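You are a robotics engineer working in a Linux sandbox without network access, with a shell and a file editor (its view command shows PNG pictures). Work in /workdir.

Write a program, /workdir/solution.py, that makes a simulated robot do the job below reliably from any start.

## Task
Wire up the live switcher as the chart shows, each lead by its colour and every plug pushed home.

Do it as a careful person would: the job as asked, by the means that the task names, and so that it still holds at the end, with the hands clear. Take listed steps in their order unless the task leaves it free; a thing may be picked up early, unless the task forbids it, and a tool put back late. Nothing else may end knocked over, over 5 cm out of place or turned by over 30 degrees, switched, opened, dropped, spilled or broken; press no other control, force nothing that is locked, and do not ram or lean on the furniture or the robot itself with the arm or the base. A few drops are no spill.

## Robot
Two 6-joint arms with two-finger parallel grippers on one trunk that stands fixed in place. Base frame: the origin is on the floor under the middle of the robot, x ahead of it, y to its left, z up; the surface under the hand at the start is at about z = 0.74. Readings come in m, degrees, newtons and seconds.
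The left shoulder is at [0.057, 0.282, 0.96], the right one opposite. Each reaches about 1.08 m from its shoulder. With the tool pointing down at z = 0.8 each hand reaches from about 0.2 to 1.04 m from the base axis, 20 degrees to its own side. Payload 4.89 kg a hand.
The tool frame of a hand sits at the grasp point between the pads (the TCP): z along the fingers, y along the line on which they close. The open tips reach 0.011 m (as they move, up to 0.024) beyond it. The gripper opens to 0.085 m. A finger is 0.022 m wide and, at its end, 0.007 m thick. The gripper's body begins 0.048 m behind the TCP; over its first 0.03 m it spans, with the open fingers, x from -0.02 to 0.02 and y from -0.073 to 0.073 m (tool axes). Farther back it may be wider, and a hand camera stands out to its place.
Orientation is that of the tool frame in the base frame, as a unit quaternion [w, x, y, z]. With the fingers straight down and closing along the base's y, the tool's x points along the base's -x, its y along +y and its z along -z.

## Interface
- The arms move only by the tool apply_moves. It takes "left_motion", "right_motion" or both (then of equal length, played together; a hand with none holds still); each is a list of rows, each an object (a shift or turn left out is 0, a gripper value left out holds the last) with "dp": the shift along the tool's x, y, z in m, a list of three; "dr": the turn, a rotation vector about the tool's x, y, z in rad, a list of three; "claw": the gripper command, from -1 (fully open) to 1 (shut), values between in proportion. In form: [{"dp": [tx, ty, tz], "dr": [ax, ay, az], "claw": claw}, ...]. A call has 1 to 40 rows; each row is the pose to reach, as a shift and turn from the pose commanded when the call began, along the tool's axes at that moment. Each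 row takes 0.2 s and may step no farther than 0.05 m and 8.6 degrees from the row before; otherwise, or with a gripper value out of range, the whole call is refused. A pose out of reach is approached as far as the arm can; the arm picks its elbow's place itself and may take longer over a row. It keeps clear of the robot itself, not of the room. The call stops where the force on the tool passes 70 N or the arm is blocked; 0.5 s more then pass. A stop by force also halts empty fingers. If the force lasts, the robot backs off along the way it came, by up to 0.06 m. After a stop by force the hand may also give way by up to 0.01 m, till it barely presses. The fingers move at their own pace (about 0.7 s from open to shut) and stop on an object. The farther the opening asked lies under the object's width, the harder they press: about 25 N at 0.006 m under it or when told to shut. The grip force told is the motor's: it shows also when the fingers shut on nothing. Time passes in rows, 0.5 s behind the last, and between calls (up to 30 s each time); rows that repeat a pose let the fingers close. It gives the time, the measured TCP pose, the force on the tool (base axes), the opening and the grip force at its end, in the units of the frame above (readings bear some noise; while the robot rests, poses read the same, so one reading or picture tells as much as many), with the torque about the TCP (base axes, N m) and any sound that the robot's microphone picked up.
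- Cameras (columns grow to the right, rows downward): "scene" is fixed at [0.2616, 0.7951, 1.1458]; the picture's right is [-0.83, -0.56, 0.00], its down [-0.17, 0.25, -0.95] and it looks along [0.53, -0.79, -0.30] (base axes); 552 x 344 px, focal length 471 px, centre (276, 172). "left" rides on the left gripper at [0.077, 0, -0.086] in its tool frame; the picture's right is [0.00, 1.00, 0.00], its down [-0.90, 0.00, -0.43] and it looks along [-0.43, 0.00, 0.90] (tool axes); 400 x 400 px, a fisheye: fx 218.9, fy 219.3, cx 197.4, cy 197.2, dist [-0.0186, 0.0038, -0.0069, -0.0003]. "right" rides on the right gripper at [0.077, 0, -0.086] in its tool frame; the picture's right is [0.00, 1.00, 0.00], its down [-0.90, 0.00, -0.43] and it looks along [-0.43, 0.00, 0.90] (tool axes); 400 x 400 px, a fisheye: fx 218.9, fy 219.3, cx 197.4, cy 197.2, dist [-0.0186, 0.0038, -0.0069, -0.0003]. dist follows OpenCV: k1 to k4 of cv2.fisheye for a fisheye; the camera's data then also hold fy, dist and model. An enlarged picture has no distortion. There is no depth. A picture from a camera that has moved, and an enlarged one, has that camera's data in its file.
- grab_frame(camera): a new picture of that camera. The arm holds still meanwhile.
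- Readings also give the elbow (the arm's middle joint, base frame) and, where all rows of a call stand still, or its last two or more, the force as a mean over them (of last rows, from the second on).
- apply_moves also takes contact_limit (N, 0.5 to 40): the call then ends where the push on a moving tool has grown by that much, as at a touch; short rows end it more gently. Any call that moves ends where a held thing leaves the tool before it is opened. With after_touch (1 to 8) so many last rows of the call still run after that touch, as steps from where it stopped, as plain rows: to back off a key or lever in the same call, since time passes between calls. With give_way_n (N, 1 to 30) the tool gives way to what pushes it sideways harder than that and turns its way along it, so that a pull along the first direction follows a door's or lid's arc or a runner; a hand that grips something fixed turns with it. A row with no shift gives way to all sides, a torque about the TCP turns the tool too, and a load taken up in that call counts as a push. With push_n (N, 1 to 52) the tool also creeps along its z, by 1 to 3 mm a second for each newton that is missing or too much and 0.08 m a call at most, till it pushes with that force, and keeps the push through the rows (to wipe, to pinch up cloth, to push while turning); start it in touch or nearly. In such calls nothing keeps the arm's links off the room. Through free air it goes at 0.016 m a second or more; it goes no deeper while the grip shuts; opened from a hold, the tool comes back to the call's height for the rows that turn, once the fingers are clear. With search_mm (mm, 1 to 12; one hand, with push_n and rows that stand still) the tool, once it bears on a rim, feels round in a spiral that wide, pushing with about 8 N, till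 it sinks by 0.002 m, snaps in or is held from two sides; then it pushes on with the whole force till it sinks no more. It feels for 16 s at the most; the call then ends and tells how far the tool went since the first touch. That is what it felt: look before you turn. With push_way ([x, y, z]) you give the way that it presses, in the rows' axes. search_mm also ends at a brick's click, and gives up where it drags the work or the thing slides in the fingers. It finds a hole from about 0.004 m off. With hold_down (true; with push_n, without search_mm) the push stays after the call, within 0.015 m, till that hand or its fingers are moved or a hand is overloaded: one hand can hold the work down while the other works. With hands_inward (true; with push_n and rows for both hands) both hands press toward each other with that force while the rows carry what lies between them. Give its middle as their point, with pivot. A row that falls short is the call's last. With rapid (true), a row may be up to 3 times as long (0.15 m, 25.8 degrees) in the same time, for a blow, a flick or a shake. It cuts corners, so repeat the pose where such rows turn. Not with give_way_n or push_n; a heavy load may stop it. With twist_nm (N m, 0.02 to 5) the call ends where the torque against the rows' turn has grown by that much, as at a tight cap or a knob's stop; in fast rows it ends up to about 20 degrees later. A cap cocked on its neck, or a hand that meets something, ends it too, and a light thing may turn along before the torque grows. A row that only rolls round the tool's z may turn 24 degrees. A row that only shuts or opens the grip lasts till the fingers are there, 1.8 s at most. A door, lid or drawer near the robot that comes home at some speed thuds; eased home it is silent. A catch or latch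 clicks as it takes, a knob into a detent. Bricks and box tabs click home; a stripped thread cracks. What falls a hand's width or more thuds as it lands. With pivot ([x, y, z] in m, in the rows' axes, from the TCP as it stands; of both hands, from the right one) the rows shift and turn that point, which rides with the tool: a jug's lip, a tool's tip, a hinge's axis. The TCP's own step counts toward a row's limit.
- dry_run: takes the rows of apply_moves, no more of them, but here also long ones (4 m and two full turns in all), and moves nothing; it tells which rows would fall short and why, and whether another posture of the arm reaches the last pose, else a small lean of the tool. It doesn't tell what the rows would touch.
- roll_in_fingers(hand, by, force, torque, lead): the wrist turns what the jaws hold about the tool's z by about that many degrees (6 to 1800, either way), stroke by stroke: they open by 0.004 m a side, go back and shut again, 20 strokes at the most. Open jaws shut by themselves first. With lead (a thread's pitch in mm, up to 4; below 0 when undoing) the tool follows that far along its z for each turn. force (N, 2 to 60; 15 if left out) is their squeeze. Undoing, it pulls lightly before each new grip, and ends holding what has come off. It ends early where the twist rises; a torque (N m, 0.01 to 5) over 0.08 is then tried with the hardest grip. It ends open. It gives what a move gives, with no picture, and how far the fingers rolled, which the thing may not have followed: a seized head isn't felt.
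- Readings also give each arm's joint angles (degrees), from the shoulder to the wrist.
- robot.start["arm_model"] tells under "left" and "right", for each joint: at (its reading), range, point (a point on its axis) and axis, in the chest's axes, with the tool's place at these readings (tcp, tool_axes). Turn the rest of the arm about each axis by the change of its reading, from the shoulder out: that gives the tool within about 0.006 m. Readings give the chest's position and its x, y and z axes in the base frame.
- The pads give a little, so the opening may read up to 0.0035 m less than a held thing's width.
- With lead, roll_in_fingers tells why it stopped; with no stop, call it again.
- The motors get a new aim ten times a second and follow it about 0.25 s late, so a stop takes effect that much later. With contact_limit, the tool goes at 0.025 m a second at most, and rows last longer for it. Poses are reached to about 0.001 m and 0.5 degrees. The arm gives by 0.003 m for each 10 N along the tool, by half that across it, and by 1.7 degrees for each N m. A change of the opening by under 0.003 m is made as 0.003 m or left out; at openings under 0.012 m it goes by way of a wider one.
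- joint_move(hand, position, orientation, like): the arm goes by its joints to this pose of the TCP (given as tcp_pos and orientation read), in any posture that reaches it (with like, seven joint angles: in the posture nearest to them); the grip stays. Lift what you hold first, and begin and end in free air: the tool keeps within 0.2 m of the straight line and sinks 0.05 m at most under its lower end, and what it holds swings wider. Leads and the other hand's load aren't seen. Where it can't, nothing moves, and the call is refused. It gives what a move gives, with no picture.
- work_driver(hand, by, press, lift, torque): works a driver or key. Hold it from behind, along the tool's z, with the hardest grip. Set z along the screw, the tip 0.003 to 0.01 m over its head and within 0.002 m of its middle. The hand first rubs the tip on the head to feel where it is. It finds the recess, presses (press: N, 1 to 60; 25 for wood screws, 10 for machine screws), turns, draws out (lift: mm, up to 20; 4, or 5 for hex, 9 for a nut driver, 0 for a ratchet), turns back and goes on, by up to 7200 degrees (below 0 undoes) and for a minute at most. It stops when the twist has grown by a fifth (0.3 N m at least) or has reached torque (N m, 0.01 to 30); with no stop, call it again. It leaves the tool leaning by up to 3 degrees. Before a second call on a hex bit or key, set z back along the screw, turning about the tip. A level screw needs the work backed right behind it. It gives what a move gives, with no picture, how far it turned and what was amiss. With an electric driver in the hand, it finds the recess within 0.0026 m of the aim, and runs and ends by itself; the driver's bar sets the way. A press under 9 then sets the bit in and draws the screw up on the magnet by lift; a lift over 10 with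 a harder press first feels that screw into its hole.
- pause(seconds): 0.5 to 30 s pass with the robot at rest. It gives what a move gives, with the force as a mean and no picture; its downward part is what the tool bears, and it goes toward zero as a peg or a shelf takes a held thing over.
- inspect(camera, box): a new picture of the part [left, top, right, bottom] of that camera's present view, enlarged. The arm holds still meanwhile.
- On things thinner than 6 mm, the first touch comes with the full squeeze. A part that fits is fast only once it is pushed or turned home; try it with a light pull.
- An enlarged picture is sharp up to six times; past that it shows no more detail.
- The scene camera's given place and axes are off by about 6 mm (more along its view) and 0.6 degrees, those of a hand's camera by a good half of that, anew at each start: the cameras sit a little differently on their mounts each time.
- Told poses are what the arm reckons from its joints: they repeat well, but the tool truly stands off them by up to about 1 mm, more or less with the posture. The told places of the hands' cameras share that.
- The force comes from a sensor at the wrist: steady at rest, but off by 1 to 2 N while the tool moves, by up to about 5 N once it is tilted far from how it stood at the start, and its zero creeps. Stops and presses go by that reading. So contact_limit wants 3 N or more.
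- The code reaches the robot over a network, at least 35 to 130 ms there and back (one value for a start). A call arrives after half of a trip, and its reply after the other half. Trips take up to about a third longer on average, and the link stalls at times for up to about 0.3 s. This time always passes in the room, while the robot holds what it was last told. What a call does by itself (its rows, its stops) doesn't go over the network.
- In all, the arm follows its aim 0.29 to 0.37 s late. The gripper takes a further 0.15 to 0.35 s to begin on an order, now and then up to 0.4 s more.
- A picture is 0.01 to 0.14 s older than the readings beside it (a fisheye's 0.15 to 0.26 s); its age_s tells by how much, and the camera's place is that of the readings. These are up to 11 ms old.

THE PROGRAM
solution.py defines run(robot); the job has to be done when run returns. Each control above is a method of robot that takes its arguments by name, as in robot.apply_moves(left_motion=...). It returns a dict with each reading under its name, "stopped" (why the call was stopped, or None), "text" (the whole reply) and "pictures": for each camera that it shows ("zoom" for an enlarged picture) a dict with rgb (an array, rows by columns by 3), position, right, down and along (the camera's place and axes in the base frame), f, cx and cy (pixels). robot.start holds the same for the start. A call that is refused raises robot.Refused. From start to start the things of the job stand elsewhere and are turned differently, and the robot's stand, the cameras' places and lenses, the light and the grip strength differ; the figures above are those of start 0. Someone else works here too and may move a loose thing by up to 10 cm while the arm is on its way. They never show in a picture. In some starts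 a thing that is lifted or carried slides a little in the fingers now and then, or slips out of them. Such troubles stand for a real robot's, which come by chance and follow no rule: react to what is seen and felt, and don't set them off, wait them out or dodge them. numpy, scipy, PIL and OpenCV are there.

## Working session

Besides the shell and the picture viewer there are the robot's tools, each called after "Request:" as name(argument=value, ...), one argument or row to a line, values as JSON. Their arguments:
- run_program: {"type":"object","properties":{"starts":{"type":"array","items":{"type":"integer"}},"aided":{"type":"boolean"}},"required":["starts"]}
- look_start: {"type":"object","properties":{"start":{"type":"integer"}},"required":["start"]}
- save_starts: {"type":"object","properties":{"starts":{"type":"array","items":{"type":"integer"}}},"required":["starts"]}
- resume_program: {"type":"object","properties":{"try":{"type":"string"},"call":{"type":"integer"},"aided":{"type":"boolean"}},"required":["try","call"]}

Start 0 reads:
t: 0.0
left_tcp_pos: [0.5703, 0.2728, 1.0133]
left_orientation: [0.0, 0.001, 1.0, 0.0]
left_wrist_force: [0.0, 0.0, 0.0]
left_torque: [0.0, 0.0, 0.0]
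left_finger_gap: 0.0851
left_grip_force: 0.0
left_joint angles: [1.4, 5.8, 0.0, 103.2, 109.0, 90.0, 1.4]
left_elbow: [0.1031, 0.4121, 1.383]
right_tcp_pos: [0.5716, -0.2281, 1.023]
right_orientation: [0.0, 0.001, 1.0, 0.0]
right_wrist_force: [0.0, 0.0, 0.0]
right_torque: [0.0, 0.0, 0.0]
right_finger_gap: 0.0851
right_grip_force: 0.2
right_joint angles: [6.4, 7.5, 0.0, 99.7, 107.2, 90.0, 6.5]
right_elbow: [0.1141, -0.4069, 1.3809]
chest position: [0.0001, -0.0001, 0.9602]
chest axes: [[1.0, -0.0004, 0.0], [0.0004, 1.0, 0.0], [0.0, 0.0, 1.0]]
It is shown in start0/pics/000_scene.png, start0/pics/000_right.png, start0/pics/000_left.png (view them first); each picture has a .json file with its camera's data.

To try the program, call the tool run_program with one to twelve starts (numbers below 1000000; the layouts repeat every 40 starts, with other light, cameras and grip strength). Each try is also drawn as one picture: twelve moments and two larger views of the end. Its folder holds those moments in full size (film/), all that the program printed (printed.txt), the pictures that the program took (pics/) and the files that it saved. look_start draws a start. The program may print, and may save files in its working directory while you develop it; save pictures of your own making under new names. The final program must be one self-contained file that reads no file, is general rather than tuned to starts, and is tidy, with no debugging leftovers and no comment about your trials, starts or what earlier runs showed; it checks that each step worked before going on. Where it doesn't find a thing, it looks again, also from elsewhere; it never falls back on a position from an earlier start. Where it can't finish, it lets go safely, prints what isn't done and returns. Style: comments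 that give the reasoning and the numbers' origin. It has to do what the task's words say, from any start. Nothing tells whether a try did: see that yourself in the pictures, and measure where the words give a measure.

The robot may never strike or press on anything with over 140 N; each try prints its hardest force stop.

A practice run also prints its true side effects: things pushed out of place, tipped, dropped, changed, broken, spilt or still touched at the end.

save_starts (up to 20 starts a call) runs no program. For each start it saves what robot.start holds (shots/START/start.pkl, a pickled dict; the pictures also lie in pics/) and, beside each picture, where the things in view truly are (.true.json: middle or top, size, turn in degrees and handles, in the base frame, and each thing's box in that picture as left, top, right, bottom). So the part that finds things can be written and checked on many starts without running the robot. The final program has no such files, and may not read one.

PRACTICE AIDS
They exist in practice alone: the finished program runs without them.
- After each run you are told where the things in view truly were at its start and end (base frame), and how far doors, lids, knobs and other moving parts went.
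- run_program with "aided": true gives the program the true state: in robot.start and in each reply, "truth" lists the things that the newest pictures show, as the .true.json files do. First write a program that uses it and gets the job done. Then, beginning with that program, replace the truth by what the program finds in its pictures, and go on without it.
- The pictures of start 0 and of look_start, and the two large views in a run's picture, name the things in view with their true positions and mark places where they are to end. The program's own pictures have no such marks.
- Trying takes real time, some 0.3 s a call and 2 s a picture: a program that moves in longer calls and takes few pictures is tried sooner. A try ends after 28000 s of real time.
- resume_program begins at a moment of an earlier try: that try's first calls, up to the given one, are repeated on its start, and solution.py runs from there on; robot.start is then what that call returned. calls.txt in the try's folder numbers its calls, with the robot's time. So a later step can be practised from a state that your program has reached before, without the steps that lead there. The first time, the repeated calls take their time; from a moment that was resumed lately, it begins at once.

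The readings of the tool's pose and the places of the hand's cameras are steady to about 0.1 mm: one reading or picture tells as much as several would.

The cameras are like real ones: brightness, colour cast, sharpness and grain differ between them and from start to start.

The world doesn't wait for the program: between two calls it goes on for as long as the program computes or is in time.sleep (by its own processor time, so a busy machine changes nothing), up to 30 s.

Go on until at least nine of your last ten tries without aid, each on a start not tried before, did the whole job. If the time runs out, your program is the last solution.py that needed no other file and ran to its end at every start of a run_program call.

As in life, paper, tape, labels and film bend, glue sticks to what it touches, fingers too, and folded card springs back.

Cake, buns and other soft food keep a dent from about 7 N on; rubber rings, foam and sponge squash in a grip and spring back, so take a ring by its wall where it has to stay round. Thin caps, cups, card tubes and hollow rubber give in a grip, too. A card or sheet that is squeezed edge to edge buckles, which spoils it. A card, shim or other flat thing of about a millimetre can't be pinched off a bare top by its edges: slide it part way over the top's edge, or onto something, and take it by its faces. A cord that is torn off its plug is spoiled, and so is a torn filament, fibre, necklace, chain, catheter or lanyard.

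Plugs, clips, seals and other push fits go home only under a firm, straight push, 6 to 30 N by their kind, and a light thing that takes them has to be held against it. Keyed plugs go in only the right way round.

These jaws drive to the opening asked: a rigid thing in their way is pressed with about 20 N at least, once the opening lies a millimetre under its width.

```bash
cd /workdir; ls -laR . | head -50; cat start0/pics/*.json; nproc; free -g; python3 -V; pip list 2>/dev/null
```

```text
.:
total 16
drwxr-xr-x  4 agent agent 4096 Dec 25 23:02 .
drwxr-xr-x 22 root  root  4096 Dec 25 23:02 ..
drwxr-xr-x  2 agent agent 4096 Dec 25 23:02 pics
drwxr-xr-x  3 agent agent 4096 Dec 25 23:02 start0

./pics:
total 8
drwxr-xr-x 2 agent agent 4096 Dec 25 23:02 .
drwxr-xr-x 4 agent agent 4096 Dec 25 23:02 ..

./start0:
total 12
drwxr-xr-x 3 agent agent 4096 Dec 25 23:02 .
drwxr-xr-x 4 agent agent 4096 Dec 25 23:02 ..
drwxr-xr-x 2 agent agent 4096 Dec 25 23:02 pics

./start0/pics:
total 788
drwxr-xr-x 2 agent agent   4096 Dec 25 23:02 .
drwxr-xr-x 3 agent agent   4096 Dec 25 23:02 ..
-rw-r--r-- 1 agent agent    275 Jan  1  1970 000_left.json
-rw-r--r-- 1 agent agent 258678 Jan  1  1970 000_left.png
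-rw-r--r-- 1 agent agent    276 Jan  1  1970 000_right.json
-rw-r--r-- 1 agent agent 237269 Jan  1  1970 000_right.png
-rw-r--r-- 1 agent agent    197 Jan  1  1970 000_scene.json
-rw-r--r-- 1 agent agent 283254 Jan  1  1970 000_scene.png
{"position": [0.4932, 0.2727, 1.0995], "right": [0.0027, 1.0, -0.0008], "down": [0.9017, -0.0021, 0.4324], "along": [0.4323, -0.0018, -0.9017], "f": 218.9, "cx": 197.4, "cy": 197.2, "fy": 219.3, "dist": [-0.0186, 0.0038, -0.0069, -0.0003], "model": "fisheye", "age_s": 0.175}{"position": [0.4953, -0.2279, 1.1095], "right": [0.0028, 1.0, -0.0002], "down": [0.9023, -0.0024, 0.4311], "along": [0.4311, -0.0013, -0.9023], "f": 218.9, "cx": 197.4, "cy": 197.2, "fy": 219.3, "dist": [-0.0186, 0.0038, -0.0069, -0.0003], "model": "fisheye", "age_s": 0.244}{"position": [0.2616, 0.7951, 1.1458], "right": [-0.8312, -0.556, 0.0], "down": [-0.1673, 0.2501, -0.9537], "along": [0.5303, -0.7926, -0.3009], "f": 470.8, "cx": 276.0, "cy": 172.0, "age_s": 0.07}2
               total        used        free      shared  buff/cache   available
Mem:               3           0           3           0           0           3
Swap:              0           0           0
Python 3.13.15
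```

View /workdir/start0/pics/000_scene.png

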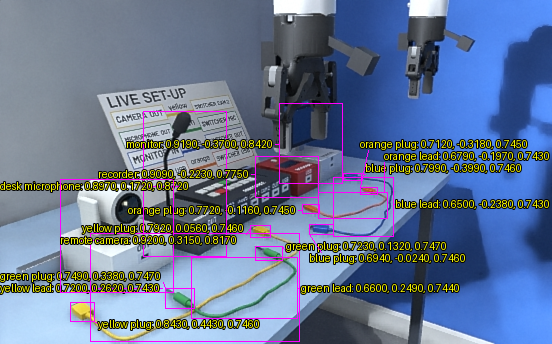

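View /workdir/start0/pics/000_right.png

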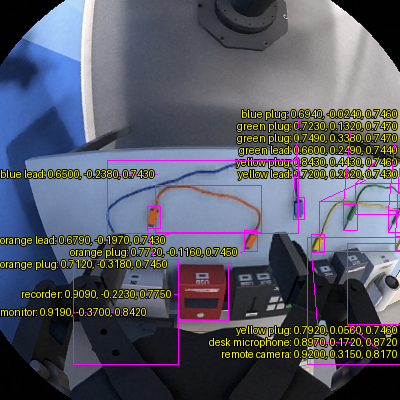

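View /workdir/start0/pics/000_left.png

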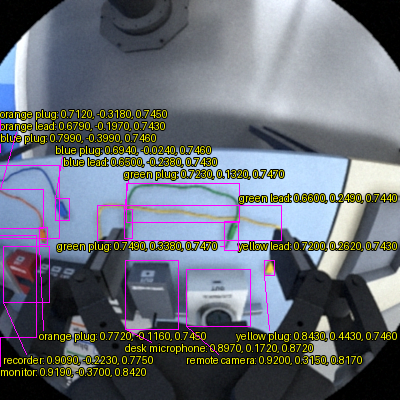

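Request:
save_starts(
  starts=[0,1,2,3,4,5,6,7,8,9,10,11,12,13,14,15,16,17,18,19],
)

```text
shots/0: start.pkl, pics/000_scene.true.json, pics/000_right.true.json, pics/000_left.true.json
shots/1: start.pkl, pics/000_scene.true.json, pics/000_right.true.json, pics/000_left.true.json
shots/2: start.pkl, pics/000_scene.true.json, pics/000_right.true.json, pics/000_left.true.json
shots/3: start.pkl, pics/000_scene.true.json, pics/000_right.true.json, pics/000_left.true.json
shots/4: start.pkl, pics/000_scene.true.json, pics/000_right.true.json, pics/000_left.true.json
shots/5: start.pkl, pics/000_scene.true.json, pics/000_right.true.json, pics/000_left.true.json
shots/6: start.pkl, pics/000_scene.true.json, pics/000_right.true.json, pics/000_left.true.json
shots/7: start.pkl, pics/000_scene.true.json, pics/000_right.true.json, pics/000_left.true.json
shots/8: start.pkl, pics/000_scene.true.json, pics/000_right.true.json, pics/000_left.true.json
shots/9: start.pkl, pics/000_scene.true.json, pics/000_right.true.json, pics/000_left.true.json
shots/10: start.pkl, pics/000_scene.true.json, pics/000_right.true.json, pics/000_left.true.json
shots/11: start.pkl, pics/000_scene.true.json, pics/000_right.true.json, pics/000_left.true.json
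shots/12: start.pkl, pics/000_scene.true.json, pics/000_right.true.json, pics/000_left.true.json
shots/13: start.pkl, pics/000_scene.true.json, pics/000_right.true.json, pics/000_left.true.json
shots/14: start.pkl, pics/000_scene.true.json, pics/000_right.true.json, pics/000_left.true.json
shots/15: start.pkl, pics/000_scene.true.json, pics/000_right.true.json, pics/000_left.true.json
shots/16: start.pkl, pics/000_scene.true.json, pics/000_right.true.json, pics/000_left.true.json
shots/17: start.pkl, pics/000_scene.true.json, pics/000_right.true.json, pics/000_left.true.json
shots/18: start.pkl, pics/000_scene.true.json, pics/000_right.true.json, pics/000_left.true.json
shots/19: start.pkl, pics/000_scene.true.json, pics/000_right.true.json, pics/000_left.true.json
```

```bash
cd /workdir; ls -R shots | head -40; cat shots/0/pics/*scene*.true.json; python3 -c "
import numpy, scipy, cv2, PIL; print(numpy.__version__, scipy.__version__, cv2.__version__, PIL.__version__)"; fc-list | head; python3 -c "import matplotlib; print(matplotlib.__version__)"; which gcc g++ tesseract
```

```text
shots:
0
1
10
11
12
13
14
15
16
17
18
19
2
3
4
5
6
7
8
9

shots/0:
pics
start.pkl

shots/0/pics:
000_left.json
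000_left.png
000_left.true.json
000_right.json
000_right.png
000_right.true.json
000_scene.json
000_scene.png
000_scene.true.json

shots/1:
pics
start.pkl
{"time_s": 0.0, "things": [{"name": "yellow lead", "centre": [0.72, 0.262, 0.743], "corners": [[0.769, 0.059, 0.746], [0.819, 0.446, 0.746], [0.742, 0.449, 0.743], [0.688, 0.081, 0.743]], "top_z": 0.746, "box": [90, 233, 299, 341]}, {"name": "yellow plug", "centre": [0.843, 0.443, 0.746], "size": [0.02, 0.012, 0.051], "yaw": -97.0, "tilt": 90, "foot_top_z": [0.74, 0.752], "box": [70, 302, 94, 321]}, {"name": "yellow plug", "centre": [0.792, 0.056, 0.746], "size": [0.02, 0.012, 0.051], "yaw": -97.0, "tilt": 90, "foot_top_z": [0.74, 0.752], "box": [250, 225, 270, 237]}, {"name": "green lead", "centre": [0.66, 0.249, 0.744], "corners": [[0.689, 0.138, 0.748], [0.716, 0.345, 0.749], [0.67, 0.341, 0.745], [0.647, 0.158, 0.743]], "top_z": 0.749, "box": [191, 257, 297, 318]}, {"name": "green plug", "centre": [0.749, 0.338, 0.747], "size": [0.014, 0.014, 0.072], "yaw": -101.0, "tilt": 87, "foot_top_z": [0.738, 0.756], "box": [165, 288, 194, 308]}, {"name": "green plug", "centre": [0.723, 0.132, 0.747], "size": [0.014, 0.014, 0.072], "yaw": -101.0, "tilt": 89, "foot_top_z": [0.739, 0.755], "box": [255, 246, 282, 260]}, {"name": "blue lead", "centre": [0.65, -0.238, 0.743], "corners": [[0.698, -0.412, 0.743], [0.777, -0.405, 0.746], [0.671, -0.03, 0.746], [0.602, -0.06, 0.743]], "top_z": 0.746, "box": [333, 177, 393, 236]}, {"name": "blue plug", "centre": [0.694, -0.024, 0.746], "size": [0.02, 0.012, 0.051], "yaw": -74.0, "tilt": 90, "foot_top_z": [0.74, 0.752], "box": [309, 224, 333, 234]}, {"name": "blue plug", "centre": [0.799, -0.399, 0.746], "size": [0.02, 0.012, 0.051], "yaw": -75.0, "tilt": 90, "foot_top_z": [0.74, 0.752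], "box": [343, 173, 361, 180]}, {"name": "orange lead", "centre": [0.679, -0.197, 0.743], "corners": [[0.69, -0.311, 0.745], [0.749, -0.109, 0.745], [0.703, -0.109, 0.743], [0.654, -0.29, 0.743]], "top_z": 0.745, "box": [318, 192, 387, 218]}, {"name": "orange plug", "centre": [0.772, -0.116, 0.745], "size": [0.017, 0.01, 0.051], "yaw": -108.0, "tilt": 90, "foot_top_z": [0.74, 0.75], "box": [302, 204, 319, 213]}, {"name": "orange plug", "centre": [0.712, -0.318, 0.745], "size": [0.017, 0.01, 0.051], "yaw": -108.0, "tilt": 90, "foot_top_z": [0.74, 0.75], "box": [360, 187, 377, 194]}, {"name": "desk microphone", "centre": [0.897, 0.172, 0.872], "size": [0.085, 0.139, 0.265], "yaw": -86.0, "tilt": 0, "foot_top_z": [0.74, 1.005], "box": [143, 111, 226, 256]}, {"name": "remote camera", "centre": [0.92, 0.315, 0.817], "size": [0.13, 0.139, 0.154], "yaw": -90.0, "tilt": 0, "foot_top_z": [0.74, 0.894], "box": [60, 179, 173, 292]}, {"name": "recorder", "centre": [0.909, -0.223, 0.775], "size": [0.1, 0.139, 0.071], "yaw": -92.0, "tilt": 0, "foot_top_z": [0.74, 0.811], "box": [255, 156, 318, 197]}, {"name": "monitor", "centre": [0.919, -0.37, 0.842], "size": [0.176, 0.139, 0.205], "yaw": -90.0, "tilt": 0, "foot_top_z": [0.74, 0.945], "box": [279, 103, 342, 183]}]}2.3.5 1.16.1 4.12.0 12.3.0bash: fc-list: command not found
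Traceback (most recent call last):
  File "<string>", line 1, in <module>
    import matplotlib; print(matplotlib.__version__)
    ^^^^^^^^^^^^^^^^^
ModuleNotFoundError: No module named 'matplotlib'
which: no gcc in (/usr/local/sbin:/usr/local/bin:/usr/sbin:/usr/bin:/sbin:/bin)
which: no g++ in (/usr/local/sbin:/usr/local/bin:/usr/sbin:/usr/bin:/sbin:/bin)
which: no tesseract in (/usr/local/sbin:/usr/local/bin:/usr/sbin:/usr/bin:/sbin:/bin)
```

Request:
save_starts(
  starts=[20,21,22,23,24,25,26,27,28,29],
)

```text
shots/20: start.pkl, pics/000_scene.true.json, pics/000_right.true.json, pics/000_left.true.json
shots/21: start.pkl, pics/000_scene.true.json, pics/000_right.true.json, pics/000_left.true.json
shots/22: start.pkl, pics/000_scene.true.json, pics/000_right.true.json, pics/000_left.true.json
shots/23: start.pkl, pics/000_scene.true.json, pics/000_right.true.json, pics/000_left.true.json
shots/24: start.pkl, pics/000_scene.true.json, pics/000_right.true.json, pics/000_left.true.json
shots/25: start.pkl, pics/000_scene.true.json, pics/000_right.true.json, pics/000_left.true.json
shots/26: start.pkl, pics/000_scene.true.json, pics/000_right.true.json, pics/000_left.true.json
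shots/27: start.pkl, pics/000_scene.true.json, pics/000_right.true.json, pics/000_left.true.json
shots/28: start.pkl, pics/000_scene.true.json, pics/000_right.true.json, pics/000_left.true.json
shots/29: start.pkl, pics/000_scene.true.json, pics/000_right.true.json, pics/000_left.true.json
```

```bash
cd /workdir; mkdir -p v; cat > mont.py <<'E'
import sys, numpy as np, cv2
def mont(ims, cols, out, scale=1.0, labels=None):
    ims=[cv2.imread(i) if isinstance(i,str) else i for i in ims]
    ims=[cv2.resize(i,None,fx=scale,fy=scale,interpolation=cv2.INTER_CUBIC if scale>1 else cv2.INTER_AREA) if scale!=1 else i.copy() for i in ims]
    h=max(i.shape[0] for i in ims); w=max(i.shape[1] for i in ims)
    rows=(len(ims)+cols-1)//cols
    M=np.zeros((rows*h,cols*w,3),np.uint8)
    for k,i in enumerate(ims):
        if i.ndim==2: i=cv2.cvtColor(i,cv2.COLOR_GRAY2BGR)
        if labels: cv2.putText(i,str(labels[k]),(4,14),0,0.5,(0,255,255),1)
        M[k//cols*h:k//cols*h+i.shape[0],k%cols*w:k%cols*w+i.shape[1]]=i
    cv2.imwrite(out,M)
if __name__=='__main__':
    mont(sys.argv[4:],int(sys.argv[2]),sys.argv[1],float(sys.argv[3]),[s.split('/')[-1] for s in sys.argv[4:]])
E
python3 -c "
from mont import *
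mont([f'shots/{i}/pics/000_scene.png' for i in range(12)],3,'v/a.png',1,list(range(12)))
import pickle
d=pickle.load(open('shots/0/start.pkl','rb'))
for k,v in d.items():
    if k!='pictures': print(k,v)
print({k:(v.keys(),v['rgb'].shape) for k,v in d['pictures'].items()})
"
```

```text
stopped None
text t: 0.0
left_tcp_pos: [0.5703, 0.2728, 1.0133]
left_orientation: [0.0, 0.001, 1.0, 0.0]
left_wrist_force: [0.0, 0.0, 0.0]
left_torque: [0.0, 0.0, 0.0]
left_finger_gap: 0.0851
left_grip_force: 0.0
left_joint angles: [1.4, 5.8, 0.0, 103.2, 109.0, 90.0, 1.4]
left_elbow: [0.1031, 0.4121, 1.383]
right_tcp_pos: [0.5716, -0.2281, 1.023]
right_orientation: [0.0, 0.001, 1.0, 0.0]
right_wrist_force: [0.0, 0.0, 0.0]
right_torque: [0.0, 0.0, 0.0]
right_finger_gap: 0.0851
right_grip_force: 0.2
right_joint angles: [6.4, 7.5, 0.0, 99.7, 107.2, 90.0, 6.5]
right_elbow: [0.1141, -0.4069, 1.3809]
chest position: [0.0001, -0.0001, 0.9602]
chest axes: [[1.0, -0.0004, 0.0], [0.0004, 1.0, 0.0], [0.0, 0.0, 1.0]]
t 0.0
left_tcp_pos [0.5703, 0.2728, 1.0133]
left_orientation [0.0, 0.001, 1.0, 0.0]
left_wrist_force [0.0, 0.0, 0.0]
left_torque [0.0, 0.0, 0.0]
left_finger_gap 0.0851
left_grip_force 0.0
left_joint angles [1.4, 5.8, 0.0, 103.2, 109.0, 90.0, 1.4]
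left_elbow [0.1031, 0.4121, 1.383]
right_tcp_pos [0.5716, -0.2281, 1.023]
right_orientation [0.0, 0.001, 1.0, 0.0]
right_wrist_force [0.0, 0.0, 0.0]
right_torque [0.0, 0.0, 0.0]
right_finger_gap 0.0851
right_grip_force 0.2
right_joint angles [6.4, 7.5, 0.0, 99.7, 107.2, 90.0, 6.5]
right_elbow [0.1141, -0.4069, 1.3809]
chest position [0.0001, -0.0001, 0.9602]
chest axes [[1.0, -0.0004, 0.0], [0.0004, 1.0, 0.0], [0.0, 0.0, 1.0]]
arm_model {'left': {'at': [1.43, 5.8, 0.0, 103.21, 109.04, 89.96, 1.36], 'range': [[-170.0, 170.0], [-95.0, 112.0], [0.0, 0.0], [2.0, 164.0], [-66.0, 273.0], [-170.0, 170.0], [-175.0, 175.0]], 'point': [[0.06, 0.42, 0.0], [0.0566, 0.282, 0.0], [0.0566, 0.282, 0.0], [0.1027, 0.4119, 0.4228], [0.4733, 0.4027, 0.2952], [0.4701, 0.2757, 0.2952], [0.5701, 0.2731, 0.1953]], 'axis': [[0.0, 0.0, -1.0], [0.025, 0.9997, 0.0], [0.0, 0.0, 0.0], [0.025, 0.9997, 0.0], [-0.025, -0.9997, 0.0], [0.9997, -0.025, 0.0007], [-0.0007, 0.0008, 1.0]], 'slides': [False, False, False, False, False, False, False], 'tcp': [0.5702, 0.273, 0.0532], 'tool_axes': [[-1.0, 0.0013, -0.0007], [0.0013, 1.0, -0.0008], [0.0007, -0.0008, -1.0]]}, 'right': {'at': [6.4, 7.54, 0.0, 99.71, 107.22, 90.01, 6.48], 'range': [[-170.0, 170.0], [-95.0, 112.0], [0.0, 0.0], [2.0, 164.0], [-66.0, 273.0], [-170.0, 170.0], [-175.0, 175.0]], 'point': [[0.06, -0.42, 0.0], [0.0446, -0.2829, 0.0], [0.0446, -0.2829, 0.0], [0.1147, -0.4068, 0.4213], [0.4867, -0.3651, 0.305], [0.4725, -0.2389, 0.305], [0.5718, -0.2277, 0.205]], 'axis': [[0.0, 0.0, 1.0], [-0.1116, 0.9938, 0.0], [0.0, 0.0, 0.0], [-0.1116, 0.9938, 0.0], [0.1116, -0.9938, 0.0], [-0.9938, -0.1116, 0.0005], [-0.0005, -0.0002, -1.0]], 'slides': [False, False, False, False, False, False, False], 'tcp': [0.5718, -0.2277, 0.0629], 'tool_axes': [[-1.0, 0.0014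, 0.0005], [0.0014, 1.0, -0.0002], [-0.0005, -0.0002, -1.0]]}}
{'scene': (dict_keys(['position', 'right', 'down', 'along', 'f', 'cx', 'cy', 'age_s', 'rgb']), (344, 552, 3)), 'right': (dict_keys(['position', 'right', 'down', 'along', 'f', 'cx', 'cy', 'fy', 'dist', 'model', 'age_s', 'rgb']), (400, 400, 3)), 'left': (dict_keys(['position', 'right', 'down', 'along', 'f', 'cx', 'cy', 'fy', 'dist', 'model', 'age_s', 'rgb']), (400, 400, 3))}
```

View /workdir/v/a.png

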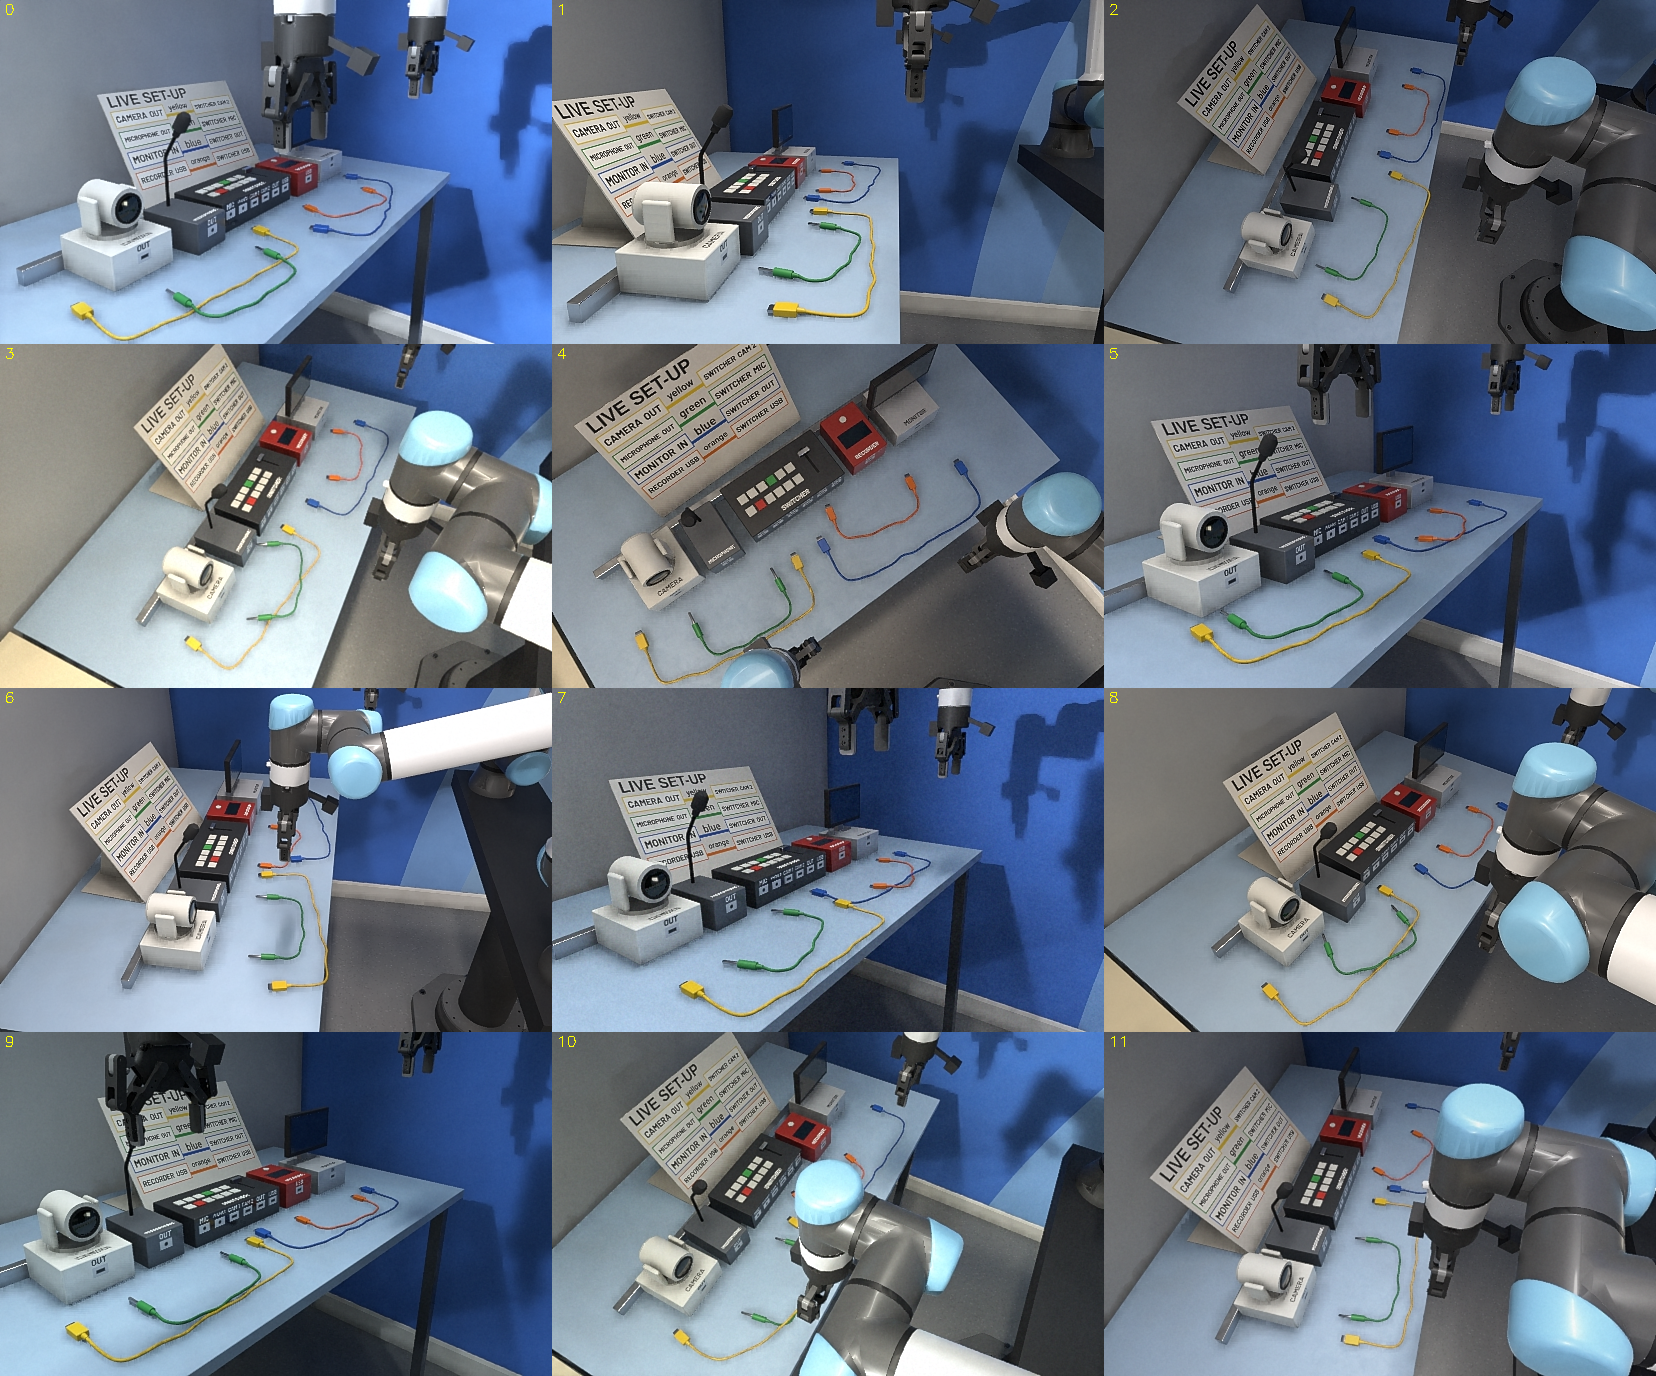

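```bash
cd /workdir; python3 -c "
from mont import *
mont([f'shots/{i}/pics/000_scene.png' for i in range(12,30)],4,'v/a.png',0.9,list(range(12,30)))
import json,pickle
for i in range(30):
    T={}
    for c in ['scene','left','right']:
        for t in json.load(open(f'shots/{i}/pics/000_{c}.true.json'))['things']:
            T[(t['name'],tuple(t['centre']))]=t
    d=pickle.load(open(f'shots/{i}/start.pkl','rb'))
    print(i,d['left_tcp_pos'],d['right_tcp_pos'],d['chest position'])
    print('   ',' '.join('%s %.3f %.3f %d|'%(k[0].split()[-1][:3],k[1][0],k[1][1],t['yaw']) for k,t in sorted(T.items()) if 'lead' not in k[0] and 'plug' not in k[0]), set(t['foot_top_z'][0] for k,t in T.items() if 'monitor' in k[0]))
    print('   ',' '.join('%s %.3f %.3f %d/%d|'%(k[0][0],k[1][0],k[1][1],t['yaw'],t['tilt']) for k,t in sorted(T.items()) if 'plug' in k[0]))
"
```

```text
0 [0.5703, 0.2728, 1.0133] [0.5716, -0.2281, 1.023] [0.0001, -0.0001, 0.9602]
    mic 0.897 0.172 -86| mon 0.919 -0.370 -90| rec 0.909 -0.223 -92| cam 0.920 0.315 -90| {0.74}
    b 0.694 -0.024 -74/90| b 0.799 -0.399 -75/90| g 0.723 0.132 -101/89| g 0.749 0.338 -101/87| o 0.712 -0.318 -108/90| o 0.772 -0.116 -108/90| y 0.792 0.056 -97/90| y 0.843 0.443 -97/90|
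1 [0.5751, 0.388, 1.0351] [0.5523, -0.2226, 1.0404] [-0.0001, -0.0, 0.96]
    mic 0.902 0.286 -92| mon 0.919 -0.270 -90| cam 0.920 0.411 -90| {0.74}
    b 0.745 -0.384 -97/90| b 0.791 0.004 -97/90| g 0.734 0.180 -101/90| g 0.773 0.386 -101/90| o 0.773 -0.067 -82/90| o 0.804 -0.275 -82/90| y 0.733 0.483 -87/90| y 0.756 0.094 -87/90|
2 [0.534, 0.1709, 1.0874] [0.6199, -0.3136, 1.0294] [0.0, -0.0001, 0.9599]
    rec 0.953 -0.317 -91| set()
    b 0.755 -0.529 -93/90| b 0.778 -0.140 -94/90| g 0.803 0.033 -99/90| g 0.835 0.241 -99/90| o 0.766 -0.443 -92/90| o 0.772 -0.233 -92/90| y 0.729 -0.074 -101/90| y 0.804 0.308 -101/90|
3 [0.5359, 0.1641, 1.0379] [0.6356, -0.4025, 1.0263] [0.0001, -0.0001, 0.96]
    mon 0.920 -0.420 -90| rec 0.920 -0.275 -90| {0.74}
    b 0.736 -0.498 -93/90| b 0.759 -0.109 -93/90| g 0.748 0.267 -65/81| g 0.817 0.070 -62/90| o 0.735 -0.227 -74/90| o 0.795 -0.429 -74/90| y 0.787 0.007 -99/90| y 0.862 0.387 -101/90|
4 [0.5785, 0.2415, 1.0334] [0.5343, -0.1693, 1.0235] [-0.0, -0.0, 0.96]
    mic 0.913 0.234 -91| cam 0.920 0.365 -90| set()
    b 0.708 -0.354 -96/90| b 0.750 0.034 -96/90| g 0.746 0.169 -96/90| g 0.772 0.378 -97/90| o 0.751 -0.229 -104/90| o 0.803 -0.026 -104/90| y 0.755 0.108 -100/90| y 0.814 0.493 -99/90|
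5 [0.6468, 0.2608, 1.0606] [0.6236, -0.3178, 1.0232] [0.0002, 0.0001, 0.9599]
    mic 0.888 0.173 -88| mon 0.919 -0.370 -90| rec 0.913 -0.222 -89| cam 0.919 0.307 -88| {0.74}
    b 0.723 -0.447 -98/90| b 0.790 -0.062 -100/90| g 0.758 0.143 -100/90| g 0.799 0.350 -99/90| o 0.710 -0.121 -71/86| o 0.783 -0.322 -74/90| y 0.761 0.024 -101/90| y 0.809 0.400 -101/90|
6 [0.6806, 0.3462, 1.0196] [0.5198, -0.2097, 1.091] [0.0, -0.0, 0.9601]
    mic 0.920 0.280 -90| cam 0.920 0.415 -90| swi 0.920 0.080 -90| set()
    b 0.690 0.029 -74/90| b 0.798 -0.346 -74/90| g 0.722 0.419 -84/90| g 0.743 0.210 -84/90| o 0.774 0.074 -89/90| o 0.777 -0.136 -89/90| y 0.674 0.496 -77/90| y 0.764 0.116 -77/90|
7 [0.5451, 0.1312, 1.0905] [0.6055, -0.3885, 1.006] [-0.0001, -0.0, 0.9599]
    mon 0.920 -0.420 -90| rec 0.920 -0.275 -90| {0.74}
    b 0.769 -0.475 -93/90| b 0.789 -0.086 -92/90| g 0.709 0.238 -70/90| g 0.781 0.041 -70/90| o 0.692 -0.201 -64/87| o 0.782 -0.395 -68/90| y 0.707 -0.062 -92/90| y 0.720 0.328 -92/90|
8 [0.5308, 0.1782, 1.0325] [0.6033, -0.378, 1.0192] [-0.0001, -0.0, 0.96]
    mon 0.969 -0.420 -90| {0.74}
    b 0.741 -0.479 -100/90| b 0.812 -0.096 -101/90| g 0.776 0.066 -110/90| g 0.863 0.237 -123/90| o 0.799 -0.202 -86/90| o 0.812 -0.411 -86/90| y 0.847 0.024 -91/90| y 0.887 0.391 -98/90|
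9 [0.6538, 0.2972, 1.0459] [0.6052, -0.2989, 1.0801] [0.0001, -0.0002, 0.9599]
    mic 0.920 0.180 -90| mon 0.919 -0.370 -90| rec 0.919 -0.225 -90| cam 0.920 0.315 -90| {0.74}
    b 0.767 -0.419 -94/90| b 0.794 -0.030 -94/90| g 0.753 0.303 -88/90| g 0.760 0.093 -88/90| o 0.752 -0.353 -96/90| o 0.774 -0.144 -96/90| y 0.768 0.403 -89/90| y 0.777 0.013 -89/90|
10 [0.5461, 0.2786, 1.0312] [0.6063, -0.2527, 1.0389] [-0.0001, -0.0003, 0.9603]
    mon 0.919 -0.370 -90| rec 0.885 -0.218 -91| cam 0.920 0.315 -90| {0.74}
    b 0.748 -0.472 -92/90| b 0.768 -0.083 -92/87| g 0.716 0.309 -80/90| g 0.751 0.102 -80/90| o 0.732 -0.234 -109/90| o 0.801 -0.036 -109/90| y 0.764 0.042 -100/90| y 0.835 0.426 -100/90|
11 [0.6287, 0.2163, 1.0605] [0.5591, -0.3383, 1.0979] [-0.0001, 0.0, 0.96]
    cam 0.970 0.215 -90| set()
    b 0.773 -0.170 -87/90| b 0.797 -0.559 -87/90| g 0.785 0.226 -84/90| g 0.806 0.017 -84/90| o 0.752 -0.419 -114/90| o 0.836 -0.226 -114/90| y 0.774 0.276 -86/90| y 0.804 -0.113 -86/90|
12 [0.5443, 0.1336, 1.0605] [0.5833, -0.2755, 1.0648] [0.0, -0.0, 0.9601]
    rec 0.894 -0.269 -88| set()
    b 0.776 -0.511 -94/90| b 0.800 -0.121 -94/90| g 0.752 0.209 -81/90| g 0.784 0.002 -81/90| o 0.762 -0.202 -83/90| o 0.787 -0.411 -83/90| y 0.700 0.333 -82/90| y 0.756 -0.053 -82/90|
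13 [0.5255, 0.1949, 1.0927] [0.5275, -0.1908, 1.0084] [-0.0, -0.0, 0.96]
     set()
    b 0.766 -0.428 -93/90| b 0.784 -0.038 -93/90| g 0.674 0.256 -44/91| g 0.827 0.142 -32/90| o 0.758 -0.356 -95/90| o 0.777 -0.147 -95/90| y 0.796 0.414 -91/90| y 0.798 0.025 -91/90|
14 [0.5176, 0.2152, 1.0475] [0.6379, -0.3048, 1.0216] [0.0001, 0.0001, 0.9598]
    mon 0.956 -0.431 -91| rec 0.967 -0.273 -89| {0.74}
    b 0.779 -0.106 -86/90| b 0.808 -0.495 -86/90| g 0.798 0.217 -79/90| g 0.837 0.010 -79/90| o 0.808 -0.178 -86/90| o 0.823 -0.388 -86/90| y 0.780 -0.054 -100/90| y 0.849 0.330 -100/90|
15 [0.5348, 0.1677, 1.0482] [0.5296, -0.1835, 1.0677] [0.0002, 0.0, 0.9601]
     set()
    b 0.754 -0.412 -94/90| b 0.783 -0.023 -94/90| g 0.741 0.071 -93/90| g 0.752 0.281 -93/90| o 0.700 -0.302 -108/90| o 0.765 -0.102 -108/90| y 0.677 -0.020 -102/90| y 0.757 0.362 -102/90|
16 [0.5393, 0.1542, 1.0999] [0.5508, -0.2382, 1.1126] [-0.0001, -0.0, 0.96]
     set()
    b 0.763 -0.022 -87/90| b 0.781 -0.412 -88/90| g 0.710 0.323 -90/82| g 0.730 0.127 -81/90| o 0.708 -0.132 -86/86| o 0.756 -0.298 -58/90| y 0.766 0.040 -96/90| y 0.814 0.427 -97/90|
17 [0.5883, 0.249, 1.0886] [0.6642, -0.2728, 1.0786] [-0.0003, 0.0, 0.9599]
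    mon 0.906 -0.374 -90| rec 0.919 -0.225 -90| cam 0.917 0.321 -89| {0.74}
    b 0.729 -0.085 -81/90| b 0.793 -0.470 -81/90| g 0.763 0.246 -86/90| g 0.778 0.037 -86/90| o 0.719 -0.373 -110/90| o 0.785 -0.173 -109/90| y 0.687 -0.017 -96/90| y 0.729 0.371 -96/90|
18 [0.504, 0.2456, 1.062] [0.6998, -0.3932, 1.0118] [0.0, -0.0001, 0.96]
    mon 0.919 -0.370 -90| rec 0.919 -0.225 -90| {0.74}
    b 0.663 -0.442 -104/90| b 0.760 -0.064 -104/90| g 0.748 0.111 -92/90| g 0.756 0.321 -92/90| o 0.750 -0.137 -89/90| o 0.755 -0.347 -89/90| y 0.686 0.404 -79/90| y 0.758 0.021 -79/90|
19 [0.5455, 0.1301, 1.0692] [0.5808, -0.3278, 1.0884] [0.0002, 0.0001, 0.9599]
    mic 0.885 0.133 -84| set()
    b 0.783 -0.156 -91/90| b 0.784 -0.546 -90/90| g 0.788 0.250 -88/90| g 0.797 0.040 -88/90| o 0.742 -0.205 -89/87| o 0.771 -0.404 -83/90| y 0.684 -0.060 -95/90| y 0.686 0.326 -87/90|
20 [0.514, 0.2237, 1.0958] [0.6048, -0.351, 1.0341] [0.0, 0.0001, 0.96]
    mon 0.969 -0.420 -90| {0.74}
    b 0.747 -0.081 -86/90| b 0.776 -0.470 -86/90| g 0.767 0.035 -97/90| g 0.796 0.243 -98/90| o 0.765 -0.382 -112/90| o 0.844 -0.187 -112/90| y 0.760 -0.037 -104/90| y 0.850 0.342 -103/90|
21 [0.5203, 0.2086, 1.0863] [0.6651, -0.3033, 1.0433] [-0.0001, -0.0001, 0.9601]
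    mon 0.902 -0.425 -92| rec 0.919 -0.275 -90| swi 0.919 -0.070 -90| {0.74}
    b 0.762 -0.473 -93/90| b 0.780 -0.083 -92/90| g 0.738 0.031 -90/90| g 0.740 0.241 -90/90| o 0.704 -0.374 -113/86| o 0.789 -0.185 -115/90| y 0.705 0.316 -89/90| y 0.713 -0.074 -89/90|
22 [0.6025, 0.288, 1.0172] [0.493, -0.267, 1.1143] [-0.0002, -0.0, 0.9599]
    mic 0.916 0.175 -85| cam 0.920 0.315 -90| set()
    b 0.674 -0.037 -78/90| b 0.757 -0.418 -78/90| g 0.719 0.090 -109/90| g 0.789 0.288 -109/90| o 0.792 -0.276 -90/90| o 0.793 -0.066 -90/90| y 0.712 0.380 -83/90| y 0.761 -0.007 -83/90|
23 [0.541, 0.1475, 1.0843] [0.5478, -0.2311, 1.0163] [-0.0001, -0.0001, 0.96]
    rec 0.919 -0.275 -90| set()
    b 0.708 -0.107 -86/90| b 0.736 -0.496 -86/90| g 0.754 0.026 -97/90| g 0.781 0.235 -97/90| o 0.747 -0.193 -83/90| o 0.773 -0.402 -83/90| y 0.694 0.350 -74/90| y 0.803 -0.025 -74/90|
24 [0.5925, 0.2091, 1.0683] [0.6241, -0.3995, 1.0787] [0.0, 0.0001, 0.9602]
    mon 0.970 -0.420 -90| {0.74}
    b 0.804 -0.527 -94/90| b 0.834 -0.138 -94/90| g 0.787 0.027 -105/90| g 0.843 0.230 -105/90| o 0.817 -0.200 -81/90| o 0.852 -0.407 -80/90| y 0.767 0.338 -83/90| y 0.812 -0.049 -83/90|
25 [0.7045, 0.3341, 1.0459] [0.5278, -0.1894, 1.1054] [0.0, 0.0, 0.9599]
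    mic 0.895 0.221 -91| cam 0.918 0.375 -87| set()
    b 0.774 0.026 -93/90| b 0.796 -0.361 -90/90| g 0.769 0.126 -91/90| g 0.772 0.336 -91/90| o 0.707 -0.226 -111/87| o 0.784 -0.033 -112/90| y 0.771 0.085 -96/90| y 0.809 0.473 -96/90|
26 [0.5358, 0.2673, 1.0144] [0.6957, -0.3417, 1.0577] [0.0, -0.0001, 0.96]
    mon 0.919 -0.370 -90| rec 0.882 -0.221 -87| cam 0.918 0.310 -90| {0.74}
    b 0.742 -0.071 -88/90| b 0.754 -0.461 -88/90| g 0.752 0.123 -98/90| g 0.780 0.331 -98/90| o 0.786 -0.139 -87/90| o 0.796 -0.348 -87/90| y 0.720 0.439 -78/90| y 0.799 0.057 -78/90|
27 [0.5258, 0.1954, 1.0824] [0.6475, -0.2882, 1.0808] [0.0001, -0.0002, 0.96]
    mon 0.908 -0.388 -98| rec 0.919 -0.225 -90| {0.74}
    b 0.711 -0.451 -96/90| b 0.750 -0.063 -96/90| g 0.780 0.245 -88/90| g 0.788 0.035 -88/90| o 0.720 -0.351 -110/90| o 0.793 -0.154 -110/90| y 0.696 0.370 -87/90| y 0.713 -0.020 -87/90|
28 [0.6227, 0.185, 1.011] [0.5569, -0.2795, 1.0756] [0.0001, 0.0001, 0.9599]
    mic 0.911 0.181 -87| cam 0.920 0.315 -90| swi 0.919 -0.020 -90| set()
    b 0.777 -0.434 -98/90| b 0.799 -0.044 -102/90| g 0.736 0.297 -82/90| g 0.766 0.089 -82/90| o 0.739 -0.325 -106/86| o 0.812 -0.139 -112/90| y 0.708 0.390 -78/90| y 0.792 0.009 -78/90|
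29 [0.5477, 0.1199, 1.0783] [0.5781, -0.2429, 1.0433] [0.0, -0.0, 0.9601]
    mon 0.904 -0.429 -94| rec 0.919 -0.275 -90| {0.74}
    b 0.706 -0.063 -89/90| b 0.712 -0.453 -89/90| g 0.755 0.227 -88/90| g 0.760 0.017 -89/90| o 0.701 -0.386 -106/90| o 0.760 -0.184 -106/90| y 0.729 -0.020 -98/90| y 0.786 0.366 -98/90|
```

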